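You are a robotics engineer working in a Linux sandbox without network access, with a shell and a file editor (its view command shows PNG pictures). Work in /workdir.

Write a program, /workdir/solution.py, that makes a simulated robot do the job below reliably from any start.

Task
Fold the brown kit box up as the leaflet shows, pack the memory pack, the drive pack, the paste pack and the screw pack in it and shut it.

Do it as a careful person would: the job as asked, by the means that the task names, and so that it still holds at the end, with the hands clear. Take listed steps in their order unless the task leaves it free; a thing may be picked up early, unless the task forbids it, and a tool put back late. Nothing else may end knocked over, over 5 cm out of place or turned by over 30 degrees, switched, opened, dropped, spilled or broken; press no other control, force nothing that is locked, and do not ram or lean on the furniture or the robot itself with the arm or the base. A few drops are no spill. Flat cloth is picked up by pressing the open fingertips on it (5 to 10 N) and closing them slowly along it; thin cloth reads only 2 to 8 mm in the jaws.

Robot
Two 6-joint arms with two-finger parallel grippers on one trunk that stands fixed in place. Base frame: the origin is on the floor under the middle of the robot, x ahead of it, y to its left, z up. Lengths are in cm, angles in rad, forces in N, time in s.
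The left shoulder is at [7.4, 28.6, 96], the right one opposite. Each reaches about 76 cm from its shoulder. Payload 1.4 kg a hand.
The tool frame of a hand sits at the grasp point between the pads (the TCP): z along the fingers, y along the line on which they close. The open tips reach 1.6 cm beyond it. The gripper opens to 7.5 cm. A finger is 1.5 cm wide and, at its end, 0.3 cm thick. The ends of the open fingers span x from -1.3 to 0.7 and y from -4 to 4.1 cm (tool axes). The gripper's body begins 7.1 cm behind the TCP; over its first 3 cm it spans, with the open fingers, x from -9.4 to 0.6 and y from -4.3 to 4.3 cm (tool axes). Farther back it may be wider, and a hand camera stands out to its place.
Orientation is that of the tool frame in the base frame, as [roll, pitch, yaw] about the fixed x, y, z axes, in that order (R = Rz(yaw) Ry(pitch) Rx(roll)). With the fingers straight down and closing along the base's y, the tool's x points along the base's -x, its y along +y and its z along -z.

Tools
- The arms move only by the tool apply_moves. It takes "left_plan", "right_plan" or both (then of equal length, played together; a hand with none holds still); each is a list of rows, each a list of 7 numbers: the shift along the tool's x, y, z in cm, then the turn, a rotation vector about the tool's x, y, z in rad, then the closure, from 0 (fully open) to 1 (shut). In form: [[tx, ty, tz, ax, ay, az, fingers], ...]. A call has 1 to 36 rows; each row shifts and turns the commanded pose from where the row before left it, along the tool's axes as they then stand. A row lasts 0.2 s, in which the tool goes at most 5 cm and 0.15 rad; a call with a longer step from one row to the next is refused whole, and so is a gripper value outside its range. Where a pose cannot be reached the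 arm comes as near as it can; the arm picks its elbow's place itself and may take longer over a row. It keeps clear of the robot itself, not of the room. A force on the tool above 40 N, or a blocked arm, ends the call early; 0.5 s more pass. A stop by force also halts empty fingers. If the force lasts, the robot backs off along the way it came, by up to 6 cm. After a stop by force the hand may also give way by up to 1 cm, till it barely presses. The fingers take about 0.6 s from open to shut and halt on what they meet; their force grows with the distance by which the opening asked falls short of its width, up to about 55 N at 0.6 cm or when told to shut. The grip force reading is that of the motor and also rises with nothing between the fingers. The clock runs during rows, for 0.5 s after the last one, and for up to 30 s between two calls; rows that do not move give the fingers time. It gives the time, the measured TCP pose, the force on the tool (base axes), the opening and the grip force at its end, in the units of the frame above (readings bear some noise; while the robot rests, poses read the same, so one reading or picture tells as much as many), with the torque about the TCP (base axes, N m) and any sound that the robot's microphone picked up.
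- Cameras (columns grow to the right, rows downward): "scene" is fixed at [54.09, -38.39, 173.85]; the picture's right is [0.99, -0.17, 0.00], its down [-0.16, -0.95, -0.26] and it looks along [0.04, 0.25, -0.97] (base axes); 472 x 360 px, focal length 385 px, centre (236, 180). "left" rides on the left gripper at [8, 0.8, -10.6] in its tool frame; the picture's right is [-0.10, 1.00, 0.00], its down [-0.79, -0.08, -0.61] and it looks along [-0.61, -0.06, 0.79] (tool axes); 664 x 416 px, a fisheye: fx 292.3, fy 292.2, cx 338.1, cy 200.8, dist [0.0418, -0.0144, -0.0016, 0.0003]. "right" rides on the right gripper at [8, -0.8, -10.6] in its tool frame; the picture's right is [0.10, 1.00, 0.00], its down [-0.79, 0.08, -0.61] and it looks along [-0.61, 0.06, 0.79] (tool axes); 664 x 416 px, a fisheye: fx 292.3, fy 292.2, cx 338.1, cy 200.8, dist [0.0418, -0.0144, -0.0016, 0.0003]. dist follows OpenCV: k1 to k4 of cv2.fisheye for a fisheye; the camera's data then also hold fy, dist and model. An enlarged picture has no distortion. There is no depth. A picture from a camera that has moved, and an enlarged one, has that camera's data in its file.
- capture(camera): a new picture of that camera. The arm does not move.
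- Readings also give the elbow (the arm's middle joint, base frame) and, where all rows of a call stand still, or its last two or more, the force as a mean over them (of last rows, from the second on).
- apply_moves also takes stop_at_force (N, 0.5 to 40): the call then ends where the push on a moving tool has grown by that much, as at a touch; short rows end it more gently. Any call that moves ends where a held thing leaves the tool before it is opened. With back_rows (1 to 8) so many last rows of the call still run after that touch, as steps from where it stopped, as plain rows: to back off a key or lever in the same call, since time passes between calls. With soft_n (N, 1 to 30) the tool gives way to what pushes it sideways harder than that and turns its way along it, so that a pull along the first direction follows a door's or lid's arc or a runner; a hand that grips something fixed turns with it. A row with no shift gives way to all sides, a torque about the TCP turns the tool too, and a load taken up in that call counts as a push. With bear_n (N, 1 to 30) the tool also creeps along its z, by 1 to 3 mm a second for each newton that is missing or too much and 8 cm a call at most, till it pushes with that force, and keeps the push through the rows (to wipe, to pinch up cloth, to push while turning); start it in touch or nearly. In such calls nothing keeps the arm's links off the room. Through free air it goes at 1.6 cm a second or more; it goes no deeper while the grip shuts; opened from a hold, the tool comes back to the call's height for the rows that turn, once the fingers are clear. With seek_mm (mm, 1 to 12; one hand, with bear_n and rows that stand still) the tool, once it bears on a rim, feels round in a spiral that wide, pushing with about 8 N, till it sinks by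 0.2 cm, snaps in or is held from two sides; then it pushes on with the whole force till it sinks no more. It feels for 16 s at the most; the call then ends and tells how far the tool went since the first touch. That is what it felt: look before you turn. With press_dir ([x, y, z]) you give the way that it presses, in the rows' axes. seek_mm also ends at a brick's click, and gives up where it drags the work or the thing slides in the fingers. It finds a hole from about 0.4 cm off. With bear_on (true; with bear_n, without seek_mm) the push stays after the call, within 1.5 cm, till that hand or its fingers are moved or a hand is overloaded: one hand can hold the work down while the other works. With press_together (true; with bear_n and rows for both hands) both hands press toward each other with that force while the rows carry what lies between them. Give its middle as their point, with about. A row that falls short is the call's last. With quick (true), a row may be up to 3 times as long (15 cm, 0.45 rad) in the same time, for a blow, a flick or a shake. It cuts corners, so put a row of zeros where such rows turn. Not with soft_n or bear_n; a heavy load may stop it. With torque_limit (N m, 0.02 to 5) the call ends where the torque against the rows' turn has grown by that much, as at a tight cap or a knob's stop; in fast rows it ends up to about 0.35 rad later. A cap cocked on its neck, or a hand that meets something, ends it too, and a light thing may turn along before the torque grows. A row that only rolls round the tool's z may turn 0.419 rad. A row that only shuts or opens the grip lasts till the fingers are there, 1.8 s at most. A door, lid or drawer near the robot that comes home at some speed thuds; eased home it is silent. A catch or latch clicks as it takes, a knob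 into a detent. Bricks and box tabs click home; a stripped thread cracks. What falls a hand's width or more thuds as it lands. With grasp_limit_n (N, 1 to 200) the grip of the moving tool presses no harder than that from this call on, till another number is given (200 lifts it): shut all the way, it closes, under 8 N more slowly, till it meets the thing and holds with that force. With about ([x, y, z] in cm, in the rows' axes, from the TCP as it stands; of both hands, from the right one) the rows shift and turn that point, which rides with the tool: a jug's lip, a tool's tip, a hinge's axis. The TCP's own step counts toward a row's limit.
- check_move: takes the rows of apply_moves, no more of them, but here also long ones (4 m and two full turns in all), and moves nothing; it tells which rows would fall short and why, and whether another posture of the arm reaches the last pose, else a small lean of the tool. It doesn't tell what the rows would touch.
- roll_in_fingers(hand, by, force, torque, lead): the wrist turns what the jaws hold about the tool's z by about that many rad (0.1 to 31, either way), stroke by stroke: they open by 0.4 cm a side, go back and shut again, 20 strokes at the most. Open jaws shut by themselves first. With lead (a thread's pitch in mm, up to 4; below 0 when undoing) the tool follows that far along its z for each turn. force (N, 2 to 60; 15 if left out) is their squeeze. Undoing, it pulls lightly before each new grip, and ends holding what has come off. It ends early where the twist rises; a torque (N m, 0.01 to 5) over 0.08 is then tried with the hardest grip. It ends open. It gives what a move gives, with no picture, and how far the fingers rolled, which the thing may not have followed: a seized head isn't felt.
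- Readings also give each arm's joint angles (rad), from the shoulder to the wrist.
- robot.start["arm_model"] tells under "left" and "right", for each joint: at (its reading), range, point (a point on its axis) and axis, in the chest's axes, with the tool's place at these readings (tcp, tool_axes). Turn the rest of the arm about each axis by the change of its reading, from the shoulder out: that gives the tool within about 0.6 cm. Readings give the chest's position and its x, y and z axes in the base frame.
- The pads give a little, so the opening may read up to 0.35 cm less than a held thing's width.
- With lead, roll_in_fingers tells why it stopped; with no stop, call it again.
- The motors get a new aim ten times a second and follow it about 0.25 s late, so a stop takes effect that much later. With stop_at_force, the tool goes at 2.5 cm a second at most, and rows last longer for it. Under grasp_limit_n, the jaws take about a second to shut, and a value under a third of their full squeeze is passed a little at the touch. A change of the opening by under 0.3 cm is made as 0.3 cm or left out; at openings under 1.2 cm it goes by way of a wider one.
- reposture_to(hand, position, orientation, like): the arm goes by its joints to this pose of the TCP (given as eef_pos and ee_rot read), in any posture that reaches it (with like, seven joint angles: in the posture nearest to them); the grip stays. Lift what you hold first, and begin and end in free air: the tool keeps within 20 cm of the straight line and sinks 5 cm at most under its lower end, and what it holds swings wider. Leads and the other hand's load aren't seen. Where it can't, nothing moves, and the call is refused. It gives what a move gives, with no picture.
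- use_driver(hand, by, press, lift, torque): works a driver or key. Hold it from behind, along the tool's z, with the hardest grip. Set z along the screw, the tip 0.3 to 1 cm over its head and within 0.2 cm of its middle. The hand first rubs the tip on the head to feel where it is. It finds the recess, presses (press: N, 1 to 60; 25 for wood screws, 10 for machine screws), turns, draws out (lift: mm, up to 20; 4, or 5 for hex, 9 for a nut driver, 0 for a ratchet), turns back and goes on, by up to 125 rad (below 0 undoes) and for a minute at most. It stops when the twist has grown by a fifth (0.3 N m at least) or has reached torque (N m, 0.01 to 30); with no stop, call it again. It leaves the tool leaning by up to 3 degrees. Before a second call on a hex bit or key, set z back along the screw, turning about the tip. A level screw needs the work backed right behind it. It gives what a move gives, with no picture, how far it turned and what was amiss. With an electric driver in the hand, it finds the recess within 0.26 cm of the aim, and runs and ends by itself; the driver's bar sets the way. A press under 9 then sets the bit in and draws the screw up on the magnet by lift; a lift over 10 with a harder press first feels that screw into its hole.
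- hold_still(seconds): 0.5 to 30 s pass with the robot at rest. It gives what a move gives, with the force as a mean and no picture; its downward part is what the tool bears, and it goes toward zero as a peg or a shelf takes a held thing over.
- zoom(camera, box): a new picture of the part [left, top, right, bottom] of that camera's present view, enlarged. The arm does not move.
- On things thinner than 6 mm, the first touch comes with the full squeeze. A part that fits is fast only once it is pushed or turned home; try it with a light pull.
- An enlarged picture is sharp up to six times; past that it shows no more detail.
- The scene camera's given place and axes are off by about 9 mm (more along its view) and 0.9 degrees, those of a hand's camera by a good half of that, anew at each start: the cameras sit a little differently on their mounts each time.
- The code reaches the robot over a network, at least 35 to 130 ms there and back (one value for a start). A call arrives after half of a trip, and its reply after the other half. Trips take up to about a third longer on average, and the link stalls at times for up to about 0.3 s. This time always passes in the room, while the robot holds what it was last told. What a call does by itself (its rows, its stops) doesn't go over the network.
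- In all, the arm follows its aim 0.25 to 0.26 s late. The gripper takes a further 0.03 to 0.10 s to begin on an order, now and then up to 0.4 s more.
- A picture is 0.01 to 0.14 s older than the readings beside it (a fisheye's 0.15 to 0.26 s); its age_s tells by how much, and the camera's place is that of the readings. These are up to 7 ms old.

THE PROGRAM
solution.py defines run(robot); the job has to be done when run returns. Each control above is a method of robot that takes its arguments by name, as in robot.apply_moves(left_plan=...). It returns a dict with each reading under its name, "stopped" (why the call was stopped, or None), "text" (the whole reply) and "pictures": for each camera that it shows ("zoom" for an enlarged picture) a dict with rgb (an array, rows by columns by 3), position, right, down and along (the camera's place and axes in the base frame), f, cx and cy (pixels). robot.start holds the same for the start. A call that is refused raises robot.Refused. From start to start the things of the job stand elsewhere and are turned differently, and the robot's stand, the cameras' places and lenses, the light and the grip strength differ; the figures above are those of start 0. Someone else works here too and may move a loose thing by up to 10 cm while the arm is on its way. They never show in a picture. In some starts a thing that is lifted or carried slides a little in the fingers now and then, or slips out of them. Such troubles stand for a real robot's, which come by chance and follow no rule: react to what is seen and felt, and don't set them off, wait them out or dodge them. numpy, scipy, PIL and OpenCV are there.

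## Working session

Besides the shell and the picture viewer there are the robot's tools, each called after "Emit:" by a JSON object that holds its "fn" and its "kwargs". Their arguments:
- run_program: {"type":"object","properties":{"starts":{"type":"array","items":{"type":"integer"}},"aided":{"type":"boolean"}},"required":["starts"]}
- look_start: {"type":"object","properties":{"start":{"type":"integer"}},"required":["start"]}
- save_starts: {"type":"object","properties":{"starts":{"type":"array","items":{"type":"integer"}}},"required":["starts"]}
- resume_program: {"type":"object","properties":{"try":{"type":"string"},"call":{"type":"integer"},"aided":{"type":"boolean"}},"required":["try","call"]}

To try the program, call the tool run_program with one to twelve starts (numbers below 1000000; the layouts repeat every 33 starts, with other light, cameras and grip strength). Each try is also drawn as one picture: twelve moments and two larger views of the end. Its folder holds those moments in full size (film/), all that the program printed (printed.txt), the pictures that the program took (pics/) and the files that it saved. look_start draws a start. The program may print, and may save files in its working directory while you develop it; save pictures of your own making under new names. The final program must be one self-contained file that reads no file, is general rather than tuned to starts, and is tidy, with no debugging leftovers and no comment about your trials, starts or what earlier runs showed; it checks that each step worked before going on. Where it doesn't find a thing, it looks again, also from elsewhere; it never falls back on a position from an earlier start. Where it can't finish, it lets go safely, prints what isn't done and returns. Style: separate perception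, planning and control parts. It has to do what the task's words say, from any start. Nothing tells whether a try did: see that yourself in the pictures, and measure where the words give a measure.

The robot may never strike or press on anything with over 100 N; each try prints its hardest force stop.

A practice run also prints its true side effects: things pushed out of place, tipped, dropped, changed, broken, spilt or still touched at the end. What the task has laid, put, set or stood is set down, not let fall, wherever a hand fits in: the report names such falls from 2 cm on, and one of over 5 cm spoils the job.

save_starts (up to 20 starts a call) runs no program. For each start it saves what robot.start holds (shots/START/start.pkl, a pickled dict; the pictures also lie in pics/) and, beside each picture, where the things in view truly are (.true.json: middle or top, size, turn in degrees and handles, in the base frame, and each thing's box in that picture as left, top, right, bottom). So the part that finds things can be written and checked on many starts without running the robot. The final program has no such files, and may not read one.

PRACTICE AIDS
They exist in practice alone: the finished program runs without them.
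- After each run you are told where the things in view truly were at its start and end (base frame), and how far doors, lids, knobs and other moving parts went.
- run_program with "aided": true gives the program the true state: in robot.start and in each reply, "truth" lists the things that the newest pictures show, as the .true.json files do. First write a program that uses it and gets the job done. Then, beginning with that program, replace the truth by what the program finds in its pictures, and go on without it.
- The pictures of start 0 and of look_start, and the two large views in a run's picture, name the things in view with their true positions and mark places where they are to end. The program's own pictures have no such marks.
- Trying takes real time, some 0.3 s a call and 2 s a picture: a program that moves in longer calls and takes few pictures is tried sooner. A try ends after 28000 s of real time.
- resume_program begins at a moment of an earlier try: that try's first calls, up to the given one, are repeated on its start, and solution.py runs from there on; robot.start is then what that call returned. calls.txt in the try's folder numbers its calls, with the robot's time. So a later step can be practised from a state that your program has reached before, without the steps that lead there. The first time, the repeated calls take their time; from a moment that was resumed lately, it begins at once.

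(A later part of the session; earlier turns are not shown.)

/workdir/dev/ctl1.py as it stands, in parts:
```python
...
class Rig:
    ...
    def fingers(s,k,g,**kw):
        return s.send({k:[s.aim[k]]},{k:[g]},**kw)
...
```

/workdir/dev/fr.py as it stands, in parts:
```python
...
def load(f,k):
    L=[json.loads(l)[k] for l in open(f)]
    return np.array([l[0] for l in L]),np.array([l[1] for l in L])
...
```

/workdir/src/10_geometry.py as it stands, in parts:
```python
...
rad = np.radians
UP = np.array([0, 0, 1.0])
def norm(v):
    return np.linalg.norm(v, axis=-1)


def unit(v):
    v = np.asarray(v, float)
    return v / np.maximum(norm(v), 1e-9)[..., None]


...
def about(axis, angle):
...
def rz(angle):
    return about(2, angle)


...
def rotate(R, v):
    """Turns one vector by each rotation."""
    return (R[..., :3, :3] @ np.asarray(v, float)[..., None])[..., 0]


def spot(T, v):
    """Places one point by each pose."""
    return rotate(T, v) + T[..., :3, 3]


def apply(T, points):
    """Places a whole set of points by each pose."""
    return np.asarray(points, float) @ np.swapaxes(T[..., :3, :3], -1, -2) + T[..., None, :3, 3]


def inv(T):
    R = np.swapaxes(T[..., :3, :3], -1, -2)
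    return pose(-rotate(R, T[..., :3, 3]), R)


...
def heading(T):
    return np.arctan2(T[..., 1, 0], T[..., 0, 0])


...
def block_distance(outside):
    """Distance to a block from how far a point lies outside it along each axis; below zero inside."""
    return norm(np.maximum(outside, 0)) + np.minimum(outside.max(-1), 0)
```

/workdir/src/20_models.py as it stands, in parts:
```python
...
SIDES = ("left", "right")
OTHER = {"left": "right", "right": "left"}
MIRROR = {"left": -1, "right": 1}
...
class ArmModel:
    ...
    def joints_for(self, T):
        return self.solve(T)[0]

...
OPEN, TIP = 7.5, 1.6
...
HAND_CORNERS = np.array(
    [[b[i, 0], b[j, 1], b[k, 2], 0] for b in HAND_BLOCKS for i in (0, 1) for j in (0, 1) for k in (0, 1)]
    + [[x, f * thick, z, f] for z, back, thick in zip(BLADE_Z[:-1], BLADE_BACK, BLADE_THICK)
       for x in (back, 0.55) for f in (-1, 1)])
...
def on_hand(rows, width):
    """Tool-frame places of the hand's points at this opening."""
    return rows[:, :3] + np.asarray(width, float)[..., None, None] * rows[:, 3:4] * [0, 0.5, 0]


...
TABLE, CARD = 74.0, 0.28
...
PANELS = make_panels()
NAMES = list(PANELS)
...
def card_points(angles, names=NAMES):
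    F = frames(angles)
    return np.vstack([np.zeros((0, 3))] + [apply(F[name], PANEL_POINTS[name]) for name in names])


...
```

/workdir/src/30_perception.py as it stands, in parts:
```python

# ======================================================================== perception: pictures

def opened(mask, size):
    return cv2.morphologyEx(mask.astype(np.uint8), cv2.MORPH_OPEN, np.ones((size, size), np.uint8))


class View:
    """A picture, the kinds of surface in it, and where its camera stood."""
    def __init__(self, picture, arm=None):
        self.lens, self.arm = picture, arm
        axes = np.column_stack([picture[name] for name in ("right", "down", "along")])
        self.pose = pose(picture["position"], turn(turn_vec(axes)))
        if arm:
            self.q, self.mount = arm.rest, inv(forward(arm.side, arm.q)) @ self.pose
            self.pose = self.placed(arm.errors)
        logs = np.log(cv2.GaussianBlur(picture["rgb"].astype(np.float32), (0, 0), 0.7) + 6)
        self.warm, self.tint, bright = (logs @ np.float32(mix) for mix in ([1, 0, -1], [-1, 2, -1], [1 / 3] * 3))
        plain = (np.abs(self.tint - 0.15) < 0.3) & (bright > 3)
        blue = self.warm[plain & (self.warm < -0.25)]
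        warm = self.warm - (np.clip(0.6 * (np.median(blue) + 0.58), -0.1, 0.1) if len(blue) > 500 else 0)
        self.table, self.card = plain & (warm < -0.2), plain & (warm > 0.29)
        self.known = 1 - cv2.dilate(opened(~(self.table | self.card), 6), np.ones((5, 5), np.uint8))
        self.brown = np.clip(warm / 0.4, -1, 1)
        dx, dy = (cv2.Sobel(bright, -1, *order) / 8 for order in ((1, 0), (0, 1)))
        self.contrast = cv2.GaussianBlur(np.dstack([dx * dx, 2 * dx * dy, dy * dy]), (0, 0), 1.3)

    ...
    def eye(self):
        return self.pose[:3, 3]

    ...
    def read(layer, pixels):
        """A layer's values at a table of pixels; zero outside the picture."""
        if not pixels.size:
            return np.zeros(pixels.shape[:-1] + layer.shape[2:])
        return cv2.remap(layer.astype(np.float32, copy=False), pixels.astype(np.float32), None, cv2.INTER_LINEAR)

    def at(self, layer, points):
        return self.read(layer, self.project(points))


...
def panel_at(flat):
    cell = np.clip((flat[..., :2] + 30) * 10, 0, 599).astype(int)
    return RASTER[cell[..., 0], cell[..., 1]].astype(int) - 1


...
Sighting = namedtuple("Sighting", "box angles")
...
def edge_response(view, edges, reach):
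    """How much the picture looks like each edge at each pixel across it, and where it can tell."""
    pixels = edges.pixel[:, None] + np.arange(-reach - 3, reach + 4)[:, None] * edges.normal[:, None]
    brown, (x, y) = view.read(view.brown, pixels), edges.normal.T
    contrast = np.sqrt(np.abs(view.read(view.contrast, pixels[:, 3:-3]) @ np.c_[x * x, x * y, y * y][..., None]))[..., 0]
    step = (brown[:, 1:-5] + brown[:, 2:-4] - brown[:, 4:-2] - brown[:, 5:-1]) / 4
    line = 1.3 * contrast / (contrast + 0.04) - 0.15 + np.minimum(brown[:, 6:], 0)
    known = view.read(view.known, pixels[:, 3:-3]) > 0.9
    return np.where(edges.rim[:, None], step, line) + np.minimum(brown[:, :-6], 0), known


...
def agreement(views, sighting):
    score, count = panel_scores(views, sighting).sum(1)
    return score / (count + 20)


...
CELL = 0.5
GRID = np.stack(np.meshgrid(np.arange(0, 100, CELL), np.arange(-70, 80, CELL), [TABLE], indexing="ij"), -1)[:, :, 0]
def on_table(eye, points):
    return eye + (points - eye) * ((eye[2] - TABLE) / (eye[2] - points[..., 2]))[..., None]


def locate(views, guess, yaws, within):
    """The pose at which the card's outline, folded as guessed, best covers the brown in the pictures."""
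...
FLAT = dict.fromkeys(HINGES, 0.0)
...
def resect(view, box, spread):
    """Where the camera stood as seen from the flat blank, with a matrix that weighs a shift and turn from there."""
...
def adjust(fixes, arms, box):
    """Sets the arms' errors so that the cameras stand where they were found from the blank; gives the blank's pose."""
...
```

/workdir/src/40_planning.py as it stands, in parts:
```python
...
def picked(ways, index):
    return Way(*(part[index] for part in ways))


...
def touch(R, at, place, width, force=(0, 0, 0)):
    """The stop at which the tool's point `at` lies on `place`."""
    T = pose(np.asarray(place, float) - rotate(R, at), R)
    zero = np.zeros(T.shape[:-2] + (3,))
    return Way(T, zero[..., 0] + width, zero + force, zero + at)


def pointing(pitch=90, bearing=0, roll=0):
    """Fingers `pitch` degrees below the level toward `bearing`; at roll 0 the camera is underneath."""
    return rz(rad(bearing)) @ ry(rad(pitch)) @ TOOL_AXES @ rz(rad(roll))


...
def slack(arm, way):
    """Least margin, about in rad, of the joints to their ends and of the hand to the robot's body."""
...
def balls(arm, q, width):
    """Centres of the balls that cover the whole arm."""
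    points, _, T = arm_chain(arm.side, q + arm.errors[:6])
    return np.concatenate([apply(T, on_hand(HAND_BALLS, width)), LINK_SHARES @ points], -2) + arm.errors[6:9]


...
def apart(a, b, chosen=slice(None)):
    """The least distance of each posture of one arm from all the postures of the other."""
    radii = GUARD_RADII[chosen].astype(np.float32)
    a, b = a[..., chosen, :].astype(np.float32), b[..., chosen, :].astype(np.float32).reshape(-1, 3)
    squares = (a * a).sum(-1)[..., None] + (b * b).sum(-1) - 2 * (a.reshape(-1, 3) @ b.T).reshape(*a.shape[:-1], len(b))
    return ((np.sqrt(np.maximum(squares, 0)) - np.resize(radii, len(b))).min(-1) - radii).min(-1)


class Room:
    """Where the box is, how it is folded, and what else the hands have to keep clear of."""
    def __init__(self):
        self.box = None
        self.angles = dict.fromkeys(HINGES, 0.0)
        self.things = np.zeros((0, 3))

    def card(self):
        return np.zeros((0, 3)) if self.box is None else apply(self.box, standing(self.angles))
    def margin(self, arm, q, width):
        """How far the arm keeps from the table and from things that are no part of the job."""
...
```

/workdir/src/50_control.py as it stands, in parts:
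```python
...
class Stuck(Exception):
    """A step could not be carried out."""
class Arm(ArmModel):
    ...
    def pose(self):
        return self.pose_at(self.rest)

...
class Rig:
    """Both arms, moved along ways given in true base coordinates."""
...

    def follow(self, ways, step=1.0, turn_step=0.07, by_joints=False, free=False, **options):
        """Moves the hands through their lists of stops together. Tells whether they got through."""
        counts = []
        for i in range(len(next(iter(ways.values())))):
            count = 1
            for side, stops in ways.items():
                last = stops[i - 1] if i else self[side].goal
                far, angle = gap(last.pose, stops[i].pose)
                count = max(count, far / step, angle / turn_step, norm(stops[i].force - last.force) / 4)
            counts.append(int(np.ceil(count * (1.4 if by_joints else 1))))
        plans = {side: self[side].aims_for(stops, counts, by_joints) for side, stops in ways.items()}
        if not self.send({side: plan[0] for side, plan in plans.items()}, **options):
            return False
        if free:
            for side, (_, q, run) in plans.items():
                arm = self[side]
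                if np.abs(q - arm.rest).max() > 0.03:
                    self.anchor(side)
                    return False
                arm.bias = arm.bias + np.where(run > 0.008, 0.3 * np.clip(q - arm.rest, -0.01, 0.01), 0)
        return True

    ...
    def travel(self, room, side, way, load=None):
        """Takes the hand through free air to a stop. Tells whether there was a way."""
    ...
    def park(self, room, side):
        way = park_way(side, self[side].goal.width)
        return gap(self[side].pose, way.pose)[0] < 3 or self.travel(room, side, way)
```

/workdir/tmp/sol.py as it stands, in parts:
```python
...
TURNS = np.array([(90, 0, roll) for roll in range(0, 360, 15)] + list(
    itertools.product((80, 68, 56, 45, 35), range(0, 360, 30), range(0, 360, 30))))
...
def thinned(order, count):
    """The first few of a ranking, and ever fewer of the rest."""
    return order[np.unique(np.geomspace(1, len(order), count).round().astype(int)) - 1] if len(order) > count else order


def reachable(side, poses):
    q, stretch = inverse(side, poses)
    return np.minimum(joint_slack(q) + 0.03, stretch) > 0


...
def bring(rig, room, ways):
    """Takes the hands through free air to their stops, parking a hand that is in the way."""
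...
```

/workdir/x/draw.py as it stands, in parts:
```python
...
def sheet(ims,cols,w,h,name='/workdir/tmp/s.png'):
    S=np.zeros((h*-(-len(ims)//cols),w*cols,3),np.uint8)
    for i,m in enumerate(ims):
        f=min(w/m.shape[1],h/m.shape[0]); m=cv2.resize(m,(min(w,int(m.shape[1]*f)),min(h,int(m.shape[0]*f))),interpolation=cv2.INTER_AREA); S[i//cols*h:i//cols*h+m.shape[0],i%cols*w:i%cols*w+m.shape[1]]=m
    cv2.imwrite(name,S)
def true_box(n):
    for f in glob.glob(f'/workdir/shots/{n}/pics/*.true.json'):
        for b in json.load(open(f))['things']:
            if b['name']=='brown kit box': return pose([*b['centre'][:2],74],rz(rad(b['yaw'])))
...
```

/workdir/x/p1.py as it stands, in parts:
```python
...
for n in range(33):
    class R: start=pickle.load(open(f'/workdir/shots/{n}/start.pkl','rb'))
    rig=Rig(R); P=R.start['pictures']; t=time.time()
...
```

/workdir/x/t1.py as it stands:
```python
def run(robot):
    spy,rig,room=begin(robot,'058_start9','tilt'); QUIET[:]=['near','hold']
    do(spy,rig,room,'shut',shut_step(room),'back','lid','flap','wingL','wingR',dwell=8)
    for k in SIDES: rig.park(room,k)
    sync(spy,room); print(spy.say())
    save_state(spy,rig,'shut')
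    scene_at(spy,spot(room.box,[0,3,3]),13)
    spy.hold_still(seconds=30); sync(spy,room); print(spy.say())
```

View /workdir/tmp/s.png

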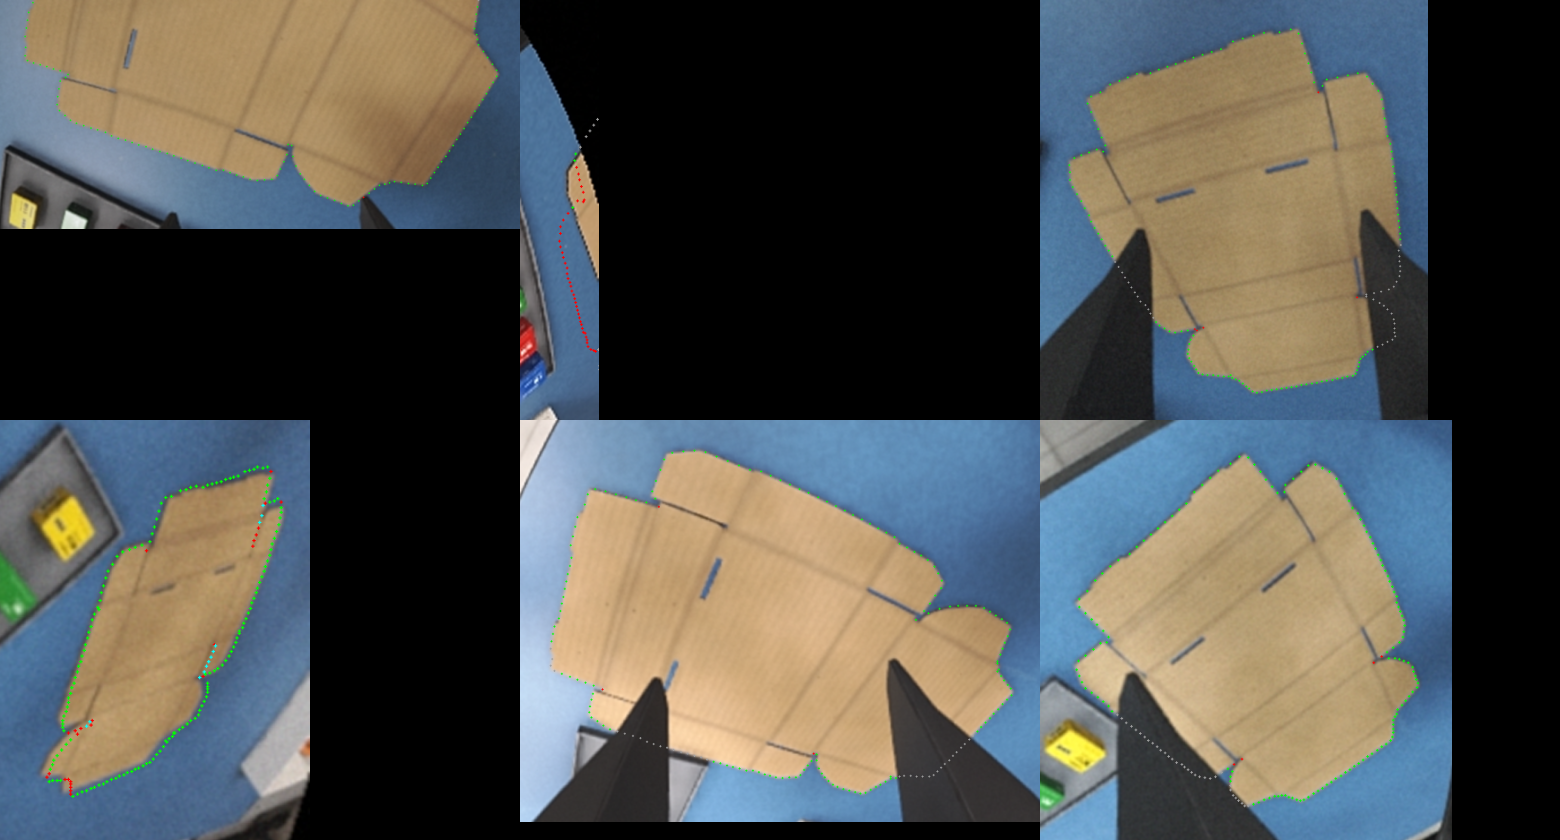

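```bash
cd /workdir; python3 - <<'E'
s=open('src/30_perception.py').read()
s=s.replace("brown[:, 4:-2] - brown[:, 5:-1]) / 4","brown[:, 4:-2] - brown[:, 5:-1]) / 3.4")
s=s.replace("""        warm = self.warm - (np.clip(0.6 * (np.median(blue) + 0.58), -0.1, 0.1) if len(blue) > 500 else 0)
        self.table, self.card = plain & (warm < -0.2), plain & (warm > 0.29)
""","""        self.table_warm = np.median(blue) if len(blue) > 500 else -0.58
        warm = self.warm - np.clip(0.6 * (self.table_warm + 0.58), -0.1, 0.1)
        self.table, self.card = plain & (warm < -0.2), plain & (warm > 0.29)
""")
s+='''

# ======================================================================== perception: the packs and the table

def pack_colour(view, name):
    warm, tint = view.warm, view.tint
    return {"drive": (warm < view.table_warm - 0.32) & (np.abs(tint) < 0.5), "memory": (tint < -0.45) & (warm > 0.45),
            "paste": (tint > 0.6) & (np.abs(warm) < 0.55), "screw": (tint > 0.55) & (warm > 0.75)}[name]


BEARINGS = np.c_[np.cos(rad(np.arange(0, 360, 10))), np.sin(rad(np.arange(0, 360, 10)))]


def pack_candidates(view, name, around, within):
    """Poses at which a block of the pack's size has the outline of a patch of its colour, each with its misfit."""
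    size, step = PACKS[name], 0.12
    axis = np.arange(-within - 6, within + 6, step)
    plane = np.stack(np.meshgrid(axis, axis, [0], indexing="ij"), -1)[:, :, 0] + around
    mask = np.uint8(view.at(pack_colour(view, name), plane) > 0.5)
    mask = opened(cv2.morphologyEx(opened(mask, 2), cv2.MORPH_CLOSE, np.ones((7, 7), np.uint8)), 3)
    found = []
    for contour in cv2.findContours(mask, cv2.RETR_EXTERNAL, cv2.CHAIN_APPROX_SIMPLE)[0]:
        hull = cv2.convexHull(contour)
        if 0.6 < cv2.contourArea(hull) * step ** 2 / (size[0] * size[1]) < 2.6:
            corners = plane[hull[:, 0, 1], hull[:, 0, 0], :2]
            sight = view.eye - [*corners.mean(0), around[2]]
            reach = (corners @ BEARINGS.T).max(0) + step / 2 - size[2] / 2 * np.abs(BEARINGS @ sight[:2]) / sight[2]
            yaws = rad(np.arange(0, 180, 0.5))
            left = reach - np.abs(BEARINGS @ rz(yaws)[:, :2, :2]) @ size[:2] / 2
            centres = 2 * left @ BEARINGS / len(BEARINGS)
            left -= centres @ BEARINGS.T
            misfit = np.sqrt((left ** 2).mean(1) - 0.6 * left.mean(1) ** 2)
            best = misfit.argmin()
            if norm(centres[best] - around[:2]) < within:
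                found.append((misfit[best], pose([*centres[best], around[2]], rz(yaws[best]))))
    return found


def find_pack(views, name, around, within):
    """The pack's pose as most views show it, or None. Near and steep views count the more."""
    found = [(T, unit(view.eye - T[:3, 3])[2] / (misfit + 0.003 * norm(view.eye - T[:3, 3])) ** 2)
             for view in views for misfit, T in pack_candidates(view, name, np.asarray(around, float), within) if misfit < 0.36]
    if not found:
        return None
    poses, weights = (np.array(part) for part in zip(*found))
    near = norm(poses[:, None, :3, 3] - poses[:, :3, 3]) < 1.5
    weights = weights * near[(near @ weights).argmax()]
    return pose(weights @ poses[:, :3, 3] / weights.sum(), rz(np.angle(weights @ np.exp(2j * heading(poses))) / 2))


def find_tray(packs):
    """The tray's pose from the packs that lie on it in a row."""
    places = np.array([T[:3, 3] for T in packs.values()])
    along = np.linalg.svd(places - places.mean(0))[2][0]
    return pose([*places.mean(0)[:2], TABLE], rz(np.arctan2(along[1], along[0]) - np.pi / 2))


def convex_cells(cells):
    mask = np.zeros(GRID.shape[:2], np.uint8)
    return cv2.fillConvexPoly(mask, cv2.convexHull(np.int32(cells[:, ::-1])), 1) > 0


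def map_table(views, box, tray):
    """Which cells of the grid the table covers, which of them are bare, and points on what stands about.

    What lies beyond the table as seen from the robot counts as standing there, up to where a camera saw past it.
    """
    def seen_bare(points):
        bare = np.zeros(points.shape[:-1], bool)
        for view in views:
            ground = on_table(view.eye, points)
            steep = (points[..., 2] < view.eye[2] - 3) & (unit(view.eye - ground)[..., 2] > 0.4)
            bare |= steep & (view.at(opened(view.table, 3), ground) > 0.9)
        return bare

    blank = ndimage.binary_dilation(panel_at(apply(inv(box), GRID)) >= 0, iterations=2)
    on_tray = block_distance(np.abs(apply(inv(tray), GRID)[..., :2]) - TRAY[:2] / 2) < 1.5
    bare = ndimage.binary_opening(seen_bare(GRID) | blank, iterations=2)
    parts = ndimage.label(bare)[0]
    bare = parts == np.bincount(parts[blank & bare]).argmax()
    cells, robot = np.argwhere(bare | on_tray), -GRID[0, 0, :2] / CELL
    table = convex_cells(np.argwhere(bare))
    taken = ndimage.binary_opening(convex_cells(np.vstack([cells, robot + 4 * (cells - robot)])) & ~bare & ~on_tray, iterations=3)
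    columns = GRID[::4, ::4][taken[::4, ::4]][:, None] + np.outer(np.arange(1, 30, 2), UP)
    solid = np.cumsum(seen_bare(columns), 1) == 0
    return table, taken, columns[solid]
'''
open('src/30_perception.py','w').write(s)

s=open('src/20_models.py').read()
s+='''

# ======================================================================== models: the packs

PACKS = {"screw": np.array([5.0, 3.4, 1.8]), "paste": np.array([8.0, 2.8, 1.8]),
         "memory": np.array([8.5, 4.2, 1.7]), "drive": np.array([9.8, 4.0, 1.7])}
TRAY, TRAY_FLOOR = np.array([14.0, 29.0, 1.2]), 0.4


def block_points(size, step=1.0):
    """Points on the top and the sides of a block about its middle."""
    axes = [np.linspace(-side / 2, side / 2, int(side / step) + 2) for side in size]
    points = np.stack(np.meshgrid(*axes), -1).reshape(-1, 3)
    return points[(np.abs(points[:, :2]) == size[:2] / 2).any(1) | (points[:, 2] == size[2] / 2)]
'''
open('src/20_models.py','w').write(s)
E
cat > src/42_viewing.py <<'E'


# ======================================================================== planning: where to look from

CAMERA = np.array([8, 0, -10.6])
Viewpoints = namedtuple("Viewpoints", "ways q share")


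def in_sight(tools, points):
    """Whether the hand's camera sees each point past the open fingers."""
    x, y, z = np.moveaxis(unit(apply(inv(tools), points) - CAMERA), -1, 0)
    down = np.arctan2(-x, z)
    beside = np.abs(y) * CAMERA[0] / np.maximum(-x, 1e-6)
    hidden = (down > rad(31)) & (beside > 2.4) & (beside < 6.5) | (down > rad(54)) & (beside < 8)
    return ~hidden & (down > rad(1)) & (down < rad(68)) & (np.abs(y) < 0.8)


def viewpoints(arm, room, points, heights, clear=3.0):
    """Stops from which the arm's camera looks at these points, with the share of them that it sees."""
    turned, centre = pointing(*TURNS[TURNS[:, 0] > 50].T), (points.min(0) + points.max(0)) / 2
    sights = unit([[-0.4, aside, 1] for aside in (0, -0.45, 0.45)])
    R, sight, height = (np.array(part) for part in zip(*itertools.product(turned, sights, heights)))
    ray = rotate(R, sight)
    eyes = centre + ray * ((TABLE + height - centre[2]) / np.minimum(ray[:, 2], -0.1))[:, None]
    ways = touch(R, CAMERA, eyes, OPEN)
    keep = (ray[:, 2] < -0.6) & reachable(arm.side, ways.pose)
    ways = picked(ways, keep)
    lowest = apply(ways.pose, on_hand(HAND_CORNERS, OPEN))[..., 2].min(1)
    ways = picked(ways, (slack(arm, ways) > 0.12) & (lowest > points[:, 2].max() + clear + 2))
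    q = arm.joints_for(ways.pose)
    share = in_sight(ways.pose, points[::len(points) // 80 + 1]).mean(1)
    keep = thinned(np.argsort(-share), 260)
    keep = keep[[room.margin(arm, q[k:k + 1], OPEN)[0] > clear for k in keep]]
    return Viewpoints(picked(ways, keep), q[keep], share[keep])


def varied_viewpoints(arm, room, count):
    """Stops for looking at the flat blank in postures that differ as much as may be."""
    found = viewpoints(arm, room, apply(room.box, card_points(room.angles)), (22, 31), 5.0)
    good = np.flatnonzero(found.share > 0.45)
    postures, chosen = found.q[good] * [1.5, 1, 1, 1.3, 1.5, 0.7], []
    for _ in range(min(count, len(good))):
        others = postures[chosen] if chosen else postures.mean(0)[None]
        chosen.append((norm(postures[:, None] - others).min(1) * found.share[good] ** 0.5).argmax())
    return [picked(found.ways, good[k]) for k in sorted(chosen, key=lambda k: postures[k, 5])]


def paired_viewpoints(rig, room, points, variant=0):
    """Stops from which both hands see the points at once; each variant gives others."""
    found, cost = {}, {}
    for side in SIDES:
        found[side] = own = viewpoints(rig[side], room, points, (30 + 3 * (variant % 2), 36))
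        aside = MIRROR[side] * (own.ways.pose[:, 1, 3] - points[:, 1].mean())
        cost[side] = (4 * (1 - own.share) + 0.03 * norm(spot(own.ways.pose, CAMERA) - points.mean(0))
                      + 0.15 * np.abs(own.q - rig[side].q).max(1) + 0.05 * np.maximum(0, aside + 6)
                      + bool(variant) * np.random.default_rng(variant).random(len(own.q)))
    best = {side: thinned(np.argsort(cost[side]), 40) for side in SIDES}
    if not all(len(best[side]) for side in SIDES):
        return {side: picked(found[side].ways, best[side][0]) for side in SIDES if len(best[side])}
    left, right = (balls(rig[side], found[side].q[best[side]], OPEN) for side in SIDES)
    between = np.array([apart(right, one) for one in left])
    total = cost["left"][best["left"], None] + cost["right"][best["right"]] + np.maximum(0, 5 - between) * np.where(between < 2, 9, 0.1)
    pair = np.unravel_index(total.argmin(), total.shape)
    return {side: picked(found[side].ways, best[side][k]) for side, k in zip(SIDES, pair)}
E
python3 - <<'E'
s=open('/workdir/src/40_planning.py').read()
s=s.replace('''        self.things = np.zeros((0, 3))

''','''        self.table = self.taken = self.tray = None
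        self.fixed, self.packs = np.zeros((0, 3)), {}
        self.things = self.fixed

    def take_stock(self, skip=()):
        """Gathers the points of everything but the box that the hands keep clear of."""
        tray = apply(self.tray @ pose(TRAY[2] / 2 * UP), block_points(TRAY, 1.2))
        rim = tray[(np.abs(apply(inv(self.tray), tray)[:, :2]) > TRAY[:2] / 2 - 0.1).any(1)]
        self.things = np.vstack([self.fixed, rim] + [apply(T, block_points(PACKS[name], 1.4))
                                                     for name, T in self.packs.items() if name not in skip])

''')
open('/workdir/src/40_planning.py','w').write(s)
E
cat > src/57_looking.py <<'E'


# ======================================================================== control: looking

class Eyes:
    """Takes the pictures and keeps the room's model up to date."""

    def __init__(self, rig, room):
        self.rig, self.room = rig, room

    def capture(self, *cameras):
        robot = self.rig.robot
        self.rig.read(robot.hold_still(seconds=0.5))
        return [View(self.rig.read(robot.capture(camera=camera))["pictures"][camera], self.rig.arms.get(camera))
                for camera in cameras]

    def view(self, points, variant=0):
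        """Takes the hands to where they see these points, and their pictures from there."""
        ways = paired_viewpoints(self.rig, self.room, points, variant)
        try:
            bring(self.rig, self.room, ways)
        except Stuck:
            pass
        return self.capture(*SIDES)

    def find_blank(self):
        """Finds the flat blank and a first measure of the arms' errors; gives the pictures."""
        rig, room = self.rig, self.room
        first = [View(picture, rig.arms.get(name)) for name, picture in rig.robot.start.get("pictures", {}).items()]
        for attempt in range(3):
            for side in SIDES:
                rig.park(room, side)
            views = self.capture("scene")
            if attempt or len(first) < 3:
                first = self.view(pose([32 + 8 * attempt, 10, TABLE])[None, :3, 3] + card_points(FLAT), attempt)
            views += [view for view in first if view.arm]
            box = locate(views, Sighting(pose([40, 10, TABLE]), FLAT), rad(np.arange(0, 360, 5)), 45).box
            fixes = [(view, *fix) for view in views for fix in [resect(view, box, (1.5, 0.05))] if fix]
            if fixes:
                self.fixes = [fix for fix in fixes if fix[0].arm]
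                room.box = adjust(self.fixes, rig, box)
                return views
        raise Stuck("the box was not found")

    def chart(self, views):
        """Finds the packs and their tray, and maps what else stands on the table."""
        room, scene = self.room, views[0]
        fix = resect(scene, room.box, (0.9, 0.016))
        if fix:
            scene.pose = room.box @ fix[0]
        level = TABLE + TRAY_FLOOR + 0.9
        anchor = find_pack(views[:3], "paste", [50, -10, level], 40)
        if anchor is None:
            anchor = find_pack(views, "paste", [50, -10, level], 40)
        if anchor is None:
            raise Stuck("the packs were not found")
        packs = {name: find_pack(views, name, anchor[:3, 3], 18) for name in PACKS}
        room.packs = {name: T for name, T in packs.items() if T is not None}
        room.tray = find_tray(room.packs)
        room.table, room.taken, room.fixed = map_table(views, room.box, room.tray)
        room.take_stock()

    def survey(self):
        """Measures the arms' errors on the flat blank, and maps the table."""
        rig, room = self.rig, self.room
        views = self.find_blank()
        self.chart(views)
        for side in SIDES:
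            rig.park(room, OTHER[side])
            for way in varied_viewpoints(rig[side], room, 8):
                if rig.travel(room, side, way):
                    view, = self.capture(side)
                    fix = resect(view, room.box, (1.5, 0.05))
                    if fix:
                        views.append(view)
                        self.fixes.append((view, *fix))
                        room.box = adjust(self.fixes, rig, room.box)
                        rig.recalibrated()
        self.chart(views)
        return views
E
python3 - <<'E'
s=open('/workdir/src/50_control.py').read()
s=s.replace('''    def follow(self, ways''','''    def recalibrated(self):
        for arm in self.arms.values():
            arm.goal = arm.goal._replace(pose=arm.pose)

    def follow(self, ways''')
open('/workdir/src/50_control.py','w').write(s)
E
./m.sh x/spy.py x/t1.py
cat >> x/draw.py <<'E'
def map_image(room,shapes=()):
    im=np.zeros(GRID.shape[:2]+(3,),np.uint8); im[room.table]=(170,120,70); im[room.taken]=(60,60,200)
    im=cv2.resize(im,None,fx=2,fy=2,interpolation=cv2.INTER_NEAREST)
    px=lambda P:np.int32(((np.asarray(P)[...,:2]-GRID[0,0,:2])/CELL*2)[...,::-1])
    for p in room.fixed: cv2.circle(im,tuple(px(p).tolist()),2,(int(p[2]-74)*8,)*3,-1)
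    rect=lambda T,s:px(apply(T,[[a*s[0]/2,b*s[1]/2,0] for a,b in((1,1),(1,-1),(-1,-1),(-1,1))]))
    cv2.polylines(im,[rect(room.tray,TRAY)],True,(255,255,255))
    for k,T in room.packs.items(): cv2.fillPoly(im,[rect(T,PACKS[k])],{'drive':(255,0,0),'memory':(0,0,255),'paste':(0,200,0),'screw':(0,230,230)}[k])
    for b,c in [(room.box,(90,150,200))]+list(shapes):
        for k in NAMES: cv2.polylines(im,[px(apply(b,np.pad(PANELS[k].outline,((0,0),(0,1)))))],True,c)
    return im[::-1,::-1].copy()
def truth(n):
    d={}
    for f in glob.glob(f'/workdir/shots/{n%33}/pics/*.true.json'):
        for b in json.load(open(f))['things']: d[b['name']]=b
    return d
E
cat > x/p2.py <<'E'
from draw import *
ims=[]; rooms={}
for n in range(33):
    class R: start=pickle.load(open(f'/workdir/shots/{n}/start.pkl','rb'))
    rig=Rig(R); P=R.start['pictures']; t=time.time(); room=Room()
    V=[View(P['scene'])]+[View(P[k],rig[k]) for k in SIDES]
    F=[resect(v,locate(V,Sighting(pose([40,10,74]),FLAT),rad(np.arange(0,360,6)),45).box,(1.5,.05)) for v in V[:1]]
    room.box=true_box(n); T=truth(n)
    for v in V[1:]:
        f=resect(v,room.box,(1.5,.05))
        if f: v.pose=room.box@f[0]
    V=[v for v in V if not v.arm or agreement([v],Sighting(room.box,FLAT))>.2]
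    try: Eyes(rig,room).chart(V)
    except Stuck as e: print(n,e); continue
    print(n,' '.join('%s %.1f/%.0f'%(k[0],norm(p[:2,3]-T[k+' pack']['centre'][:2]),(np.degrees(heading(p))-T[k+' pack']['yaw']+90)%180-90) for k,p in room.packs.items() if k+' pack' in T),'tray','goods tray' in T and '%.1f/%.0f'%(norm(room.tray[:2,3]-T['goods tray']['centre'][:2]),(np.degrees(heading(room.tray))-T['goods tray']['yaw']+90)%180-90),len(room.fixed),end=' | ' if n%2==0 else '\n')
    im=map_image(room)[40:360,60:520].copy(); cv2.putText(im,str(n),(5,25),0,.8,(255,255,255),2); ims.append(im)
sheet(ims,6,260,182)
E
cd x; OPENBLAS_NUM_THREADS=1 timeout 500 python3 p2.py
```

```text
0 s 0.0/-0 p 0.1/-0 m 0.2/-1 d 0.1/-2 tray False 9682 | 1 s 0.2/-3 p 0.3/-1 m 0.2/0 tray 3.5/-0 12037
2 s 0.4/-3 p 0.5/0 m 0.6/0 tray False 12772 | 3 s 0.3/2 p 0.2/-0 m 0.3/-1 tray False 11170
4 s 0.5/1 p 0.2/0 m 0.4/0 tray False 12003 | 5 s 0.5/2 p 0.6/2 m 0.6/2 d 0.6/2 tray False 8897
6 s 0.4/3 p 0.5/1 m 0.4/-1 d 0.6/-2 tray 0.5/0 11307 | 7 s 0.2/-2 p 0.3/-2 m 0.3/-2 tray False 7773
8 s 0.1/-0 p 0.2/-2 m 0.1/-2 tray False 10248 | 9 s 0.4/0 p 0.3/-0 m 0.2/0 tray False 7292
10 s 0.3/0 p 0.3/0 m 0.4/2 tray False 9617 | 11 s 0.0/3 p 0.2/1 m 0.0/0 tray False 10575
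12 s 0.2/2 p 0.3/-1 m 0.3/-1 tray False 13419 | 13 s 0.4/2 p 0.3/0 m 0.4/-1 tray False 12844
14 s 0.4/0 p 0.4/0 m 0.4/1 tray False 10025 | 15 s 0.3/-1 p 0.5/-0 m 0.5/-0 tray False 10867
16 s 1.8/-6 p 0.3/2 m 0.9/2 tray False 5217 | 17 s 0.3/0 p 0.4/-1 m 0.5/1 tray False 10093
18 s 0.2/-2 p 0.2/-1 m 0.3/0 tray False 9197 | 19 s 0.4/1 p 0.6/-1 m 0.3/2 tray False 11059
20 s 0.1/1 p 0.2/-0 m 0.1/-0 tray False 9654 | 21 s 0.3/1 p 0.4/2 m 0.3/2 tray False 10804
22 s 0.2/-0 p 0.2/-1 m 0.3/-0 tray False 11279 | 23 s 0.1/4 p 0.1/-0 m 0.1/1 tray 3.5/1 14277
24 s 0.1/-0 p 0.2/-0 m 0.2/1 tray False 9083 | 25 s 0.0/3 p 0.0/-1 m 0.1/0 tray False 9582
26 s 0.2/-1 p 0.3/0 m 0.3/-0 tray False 10345 | 27 s 0.2/-0 p 0.3/1 m 0.2/-0 d 0.4/0 tray False 12010
28 s 0.3/-2 p 0.5/-2 m 0.4/-1 tray False 9425 | 29 s 0.2/-3 p 0.3/-1 m 0.2/-0 d 0.2/1 tray False 10209
30 s 0.1/1 p 0.2/0 m 0.3/-0 tray False 14635 | 31 s 0.3/-2 p 0.3/-1 m 0.3/2 tray 3.2/-0 8448
32 s 0.3/-0 p 0.2/0 m 0.1/1 tray False 10221 | 
```

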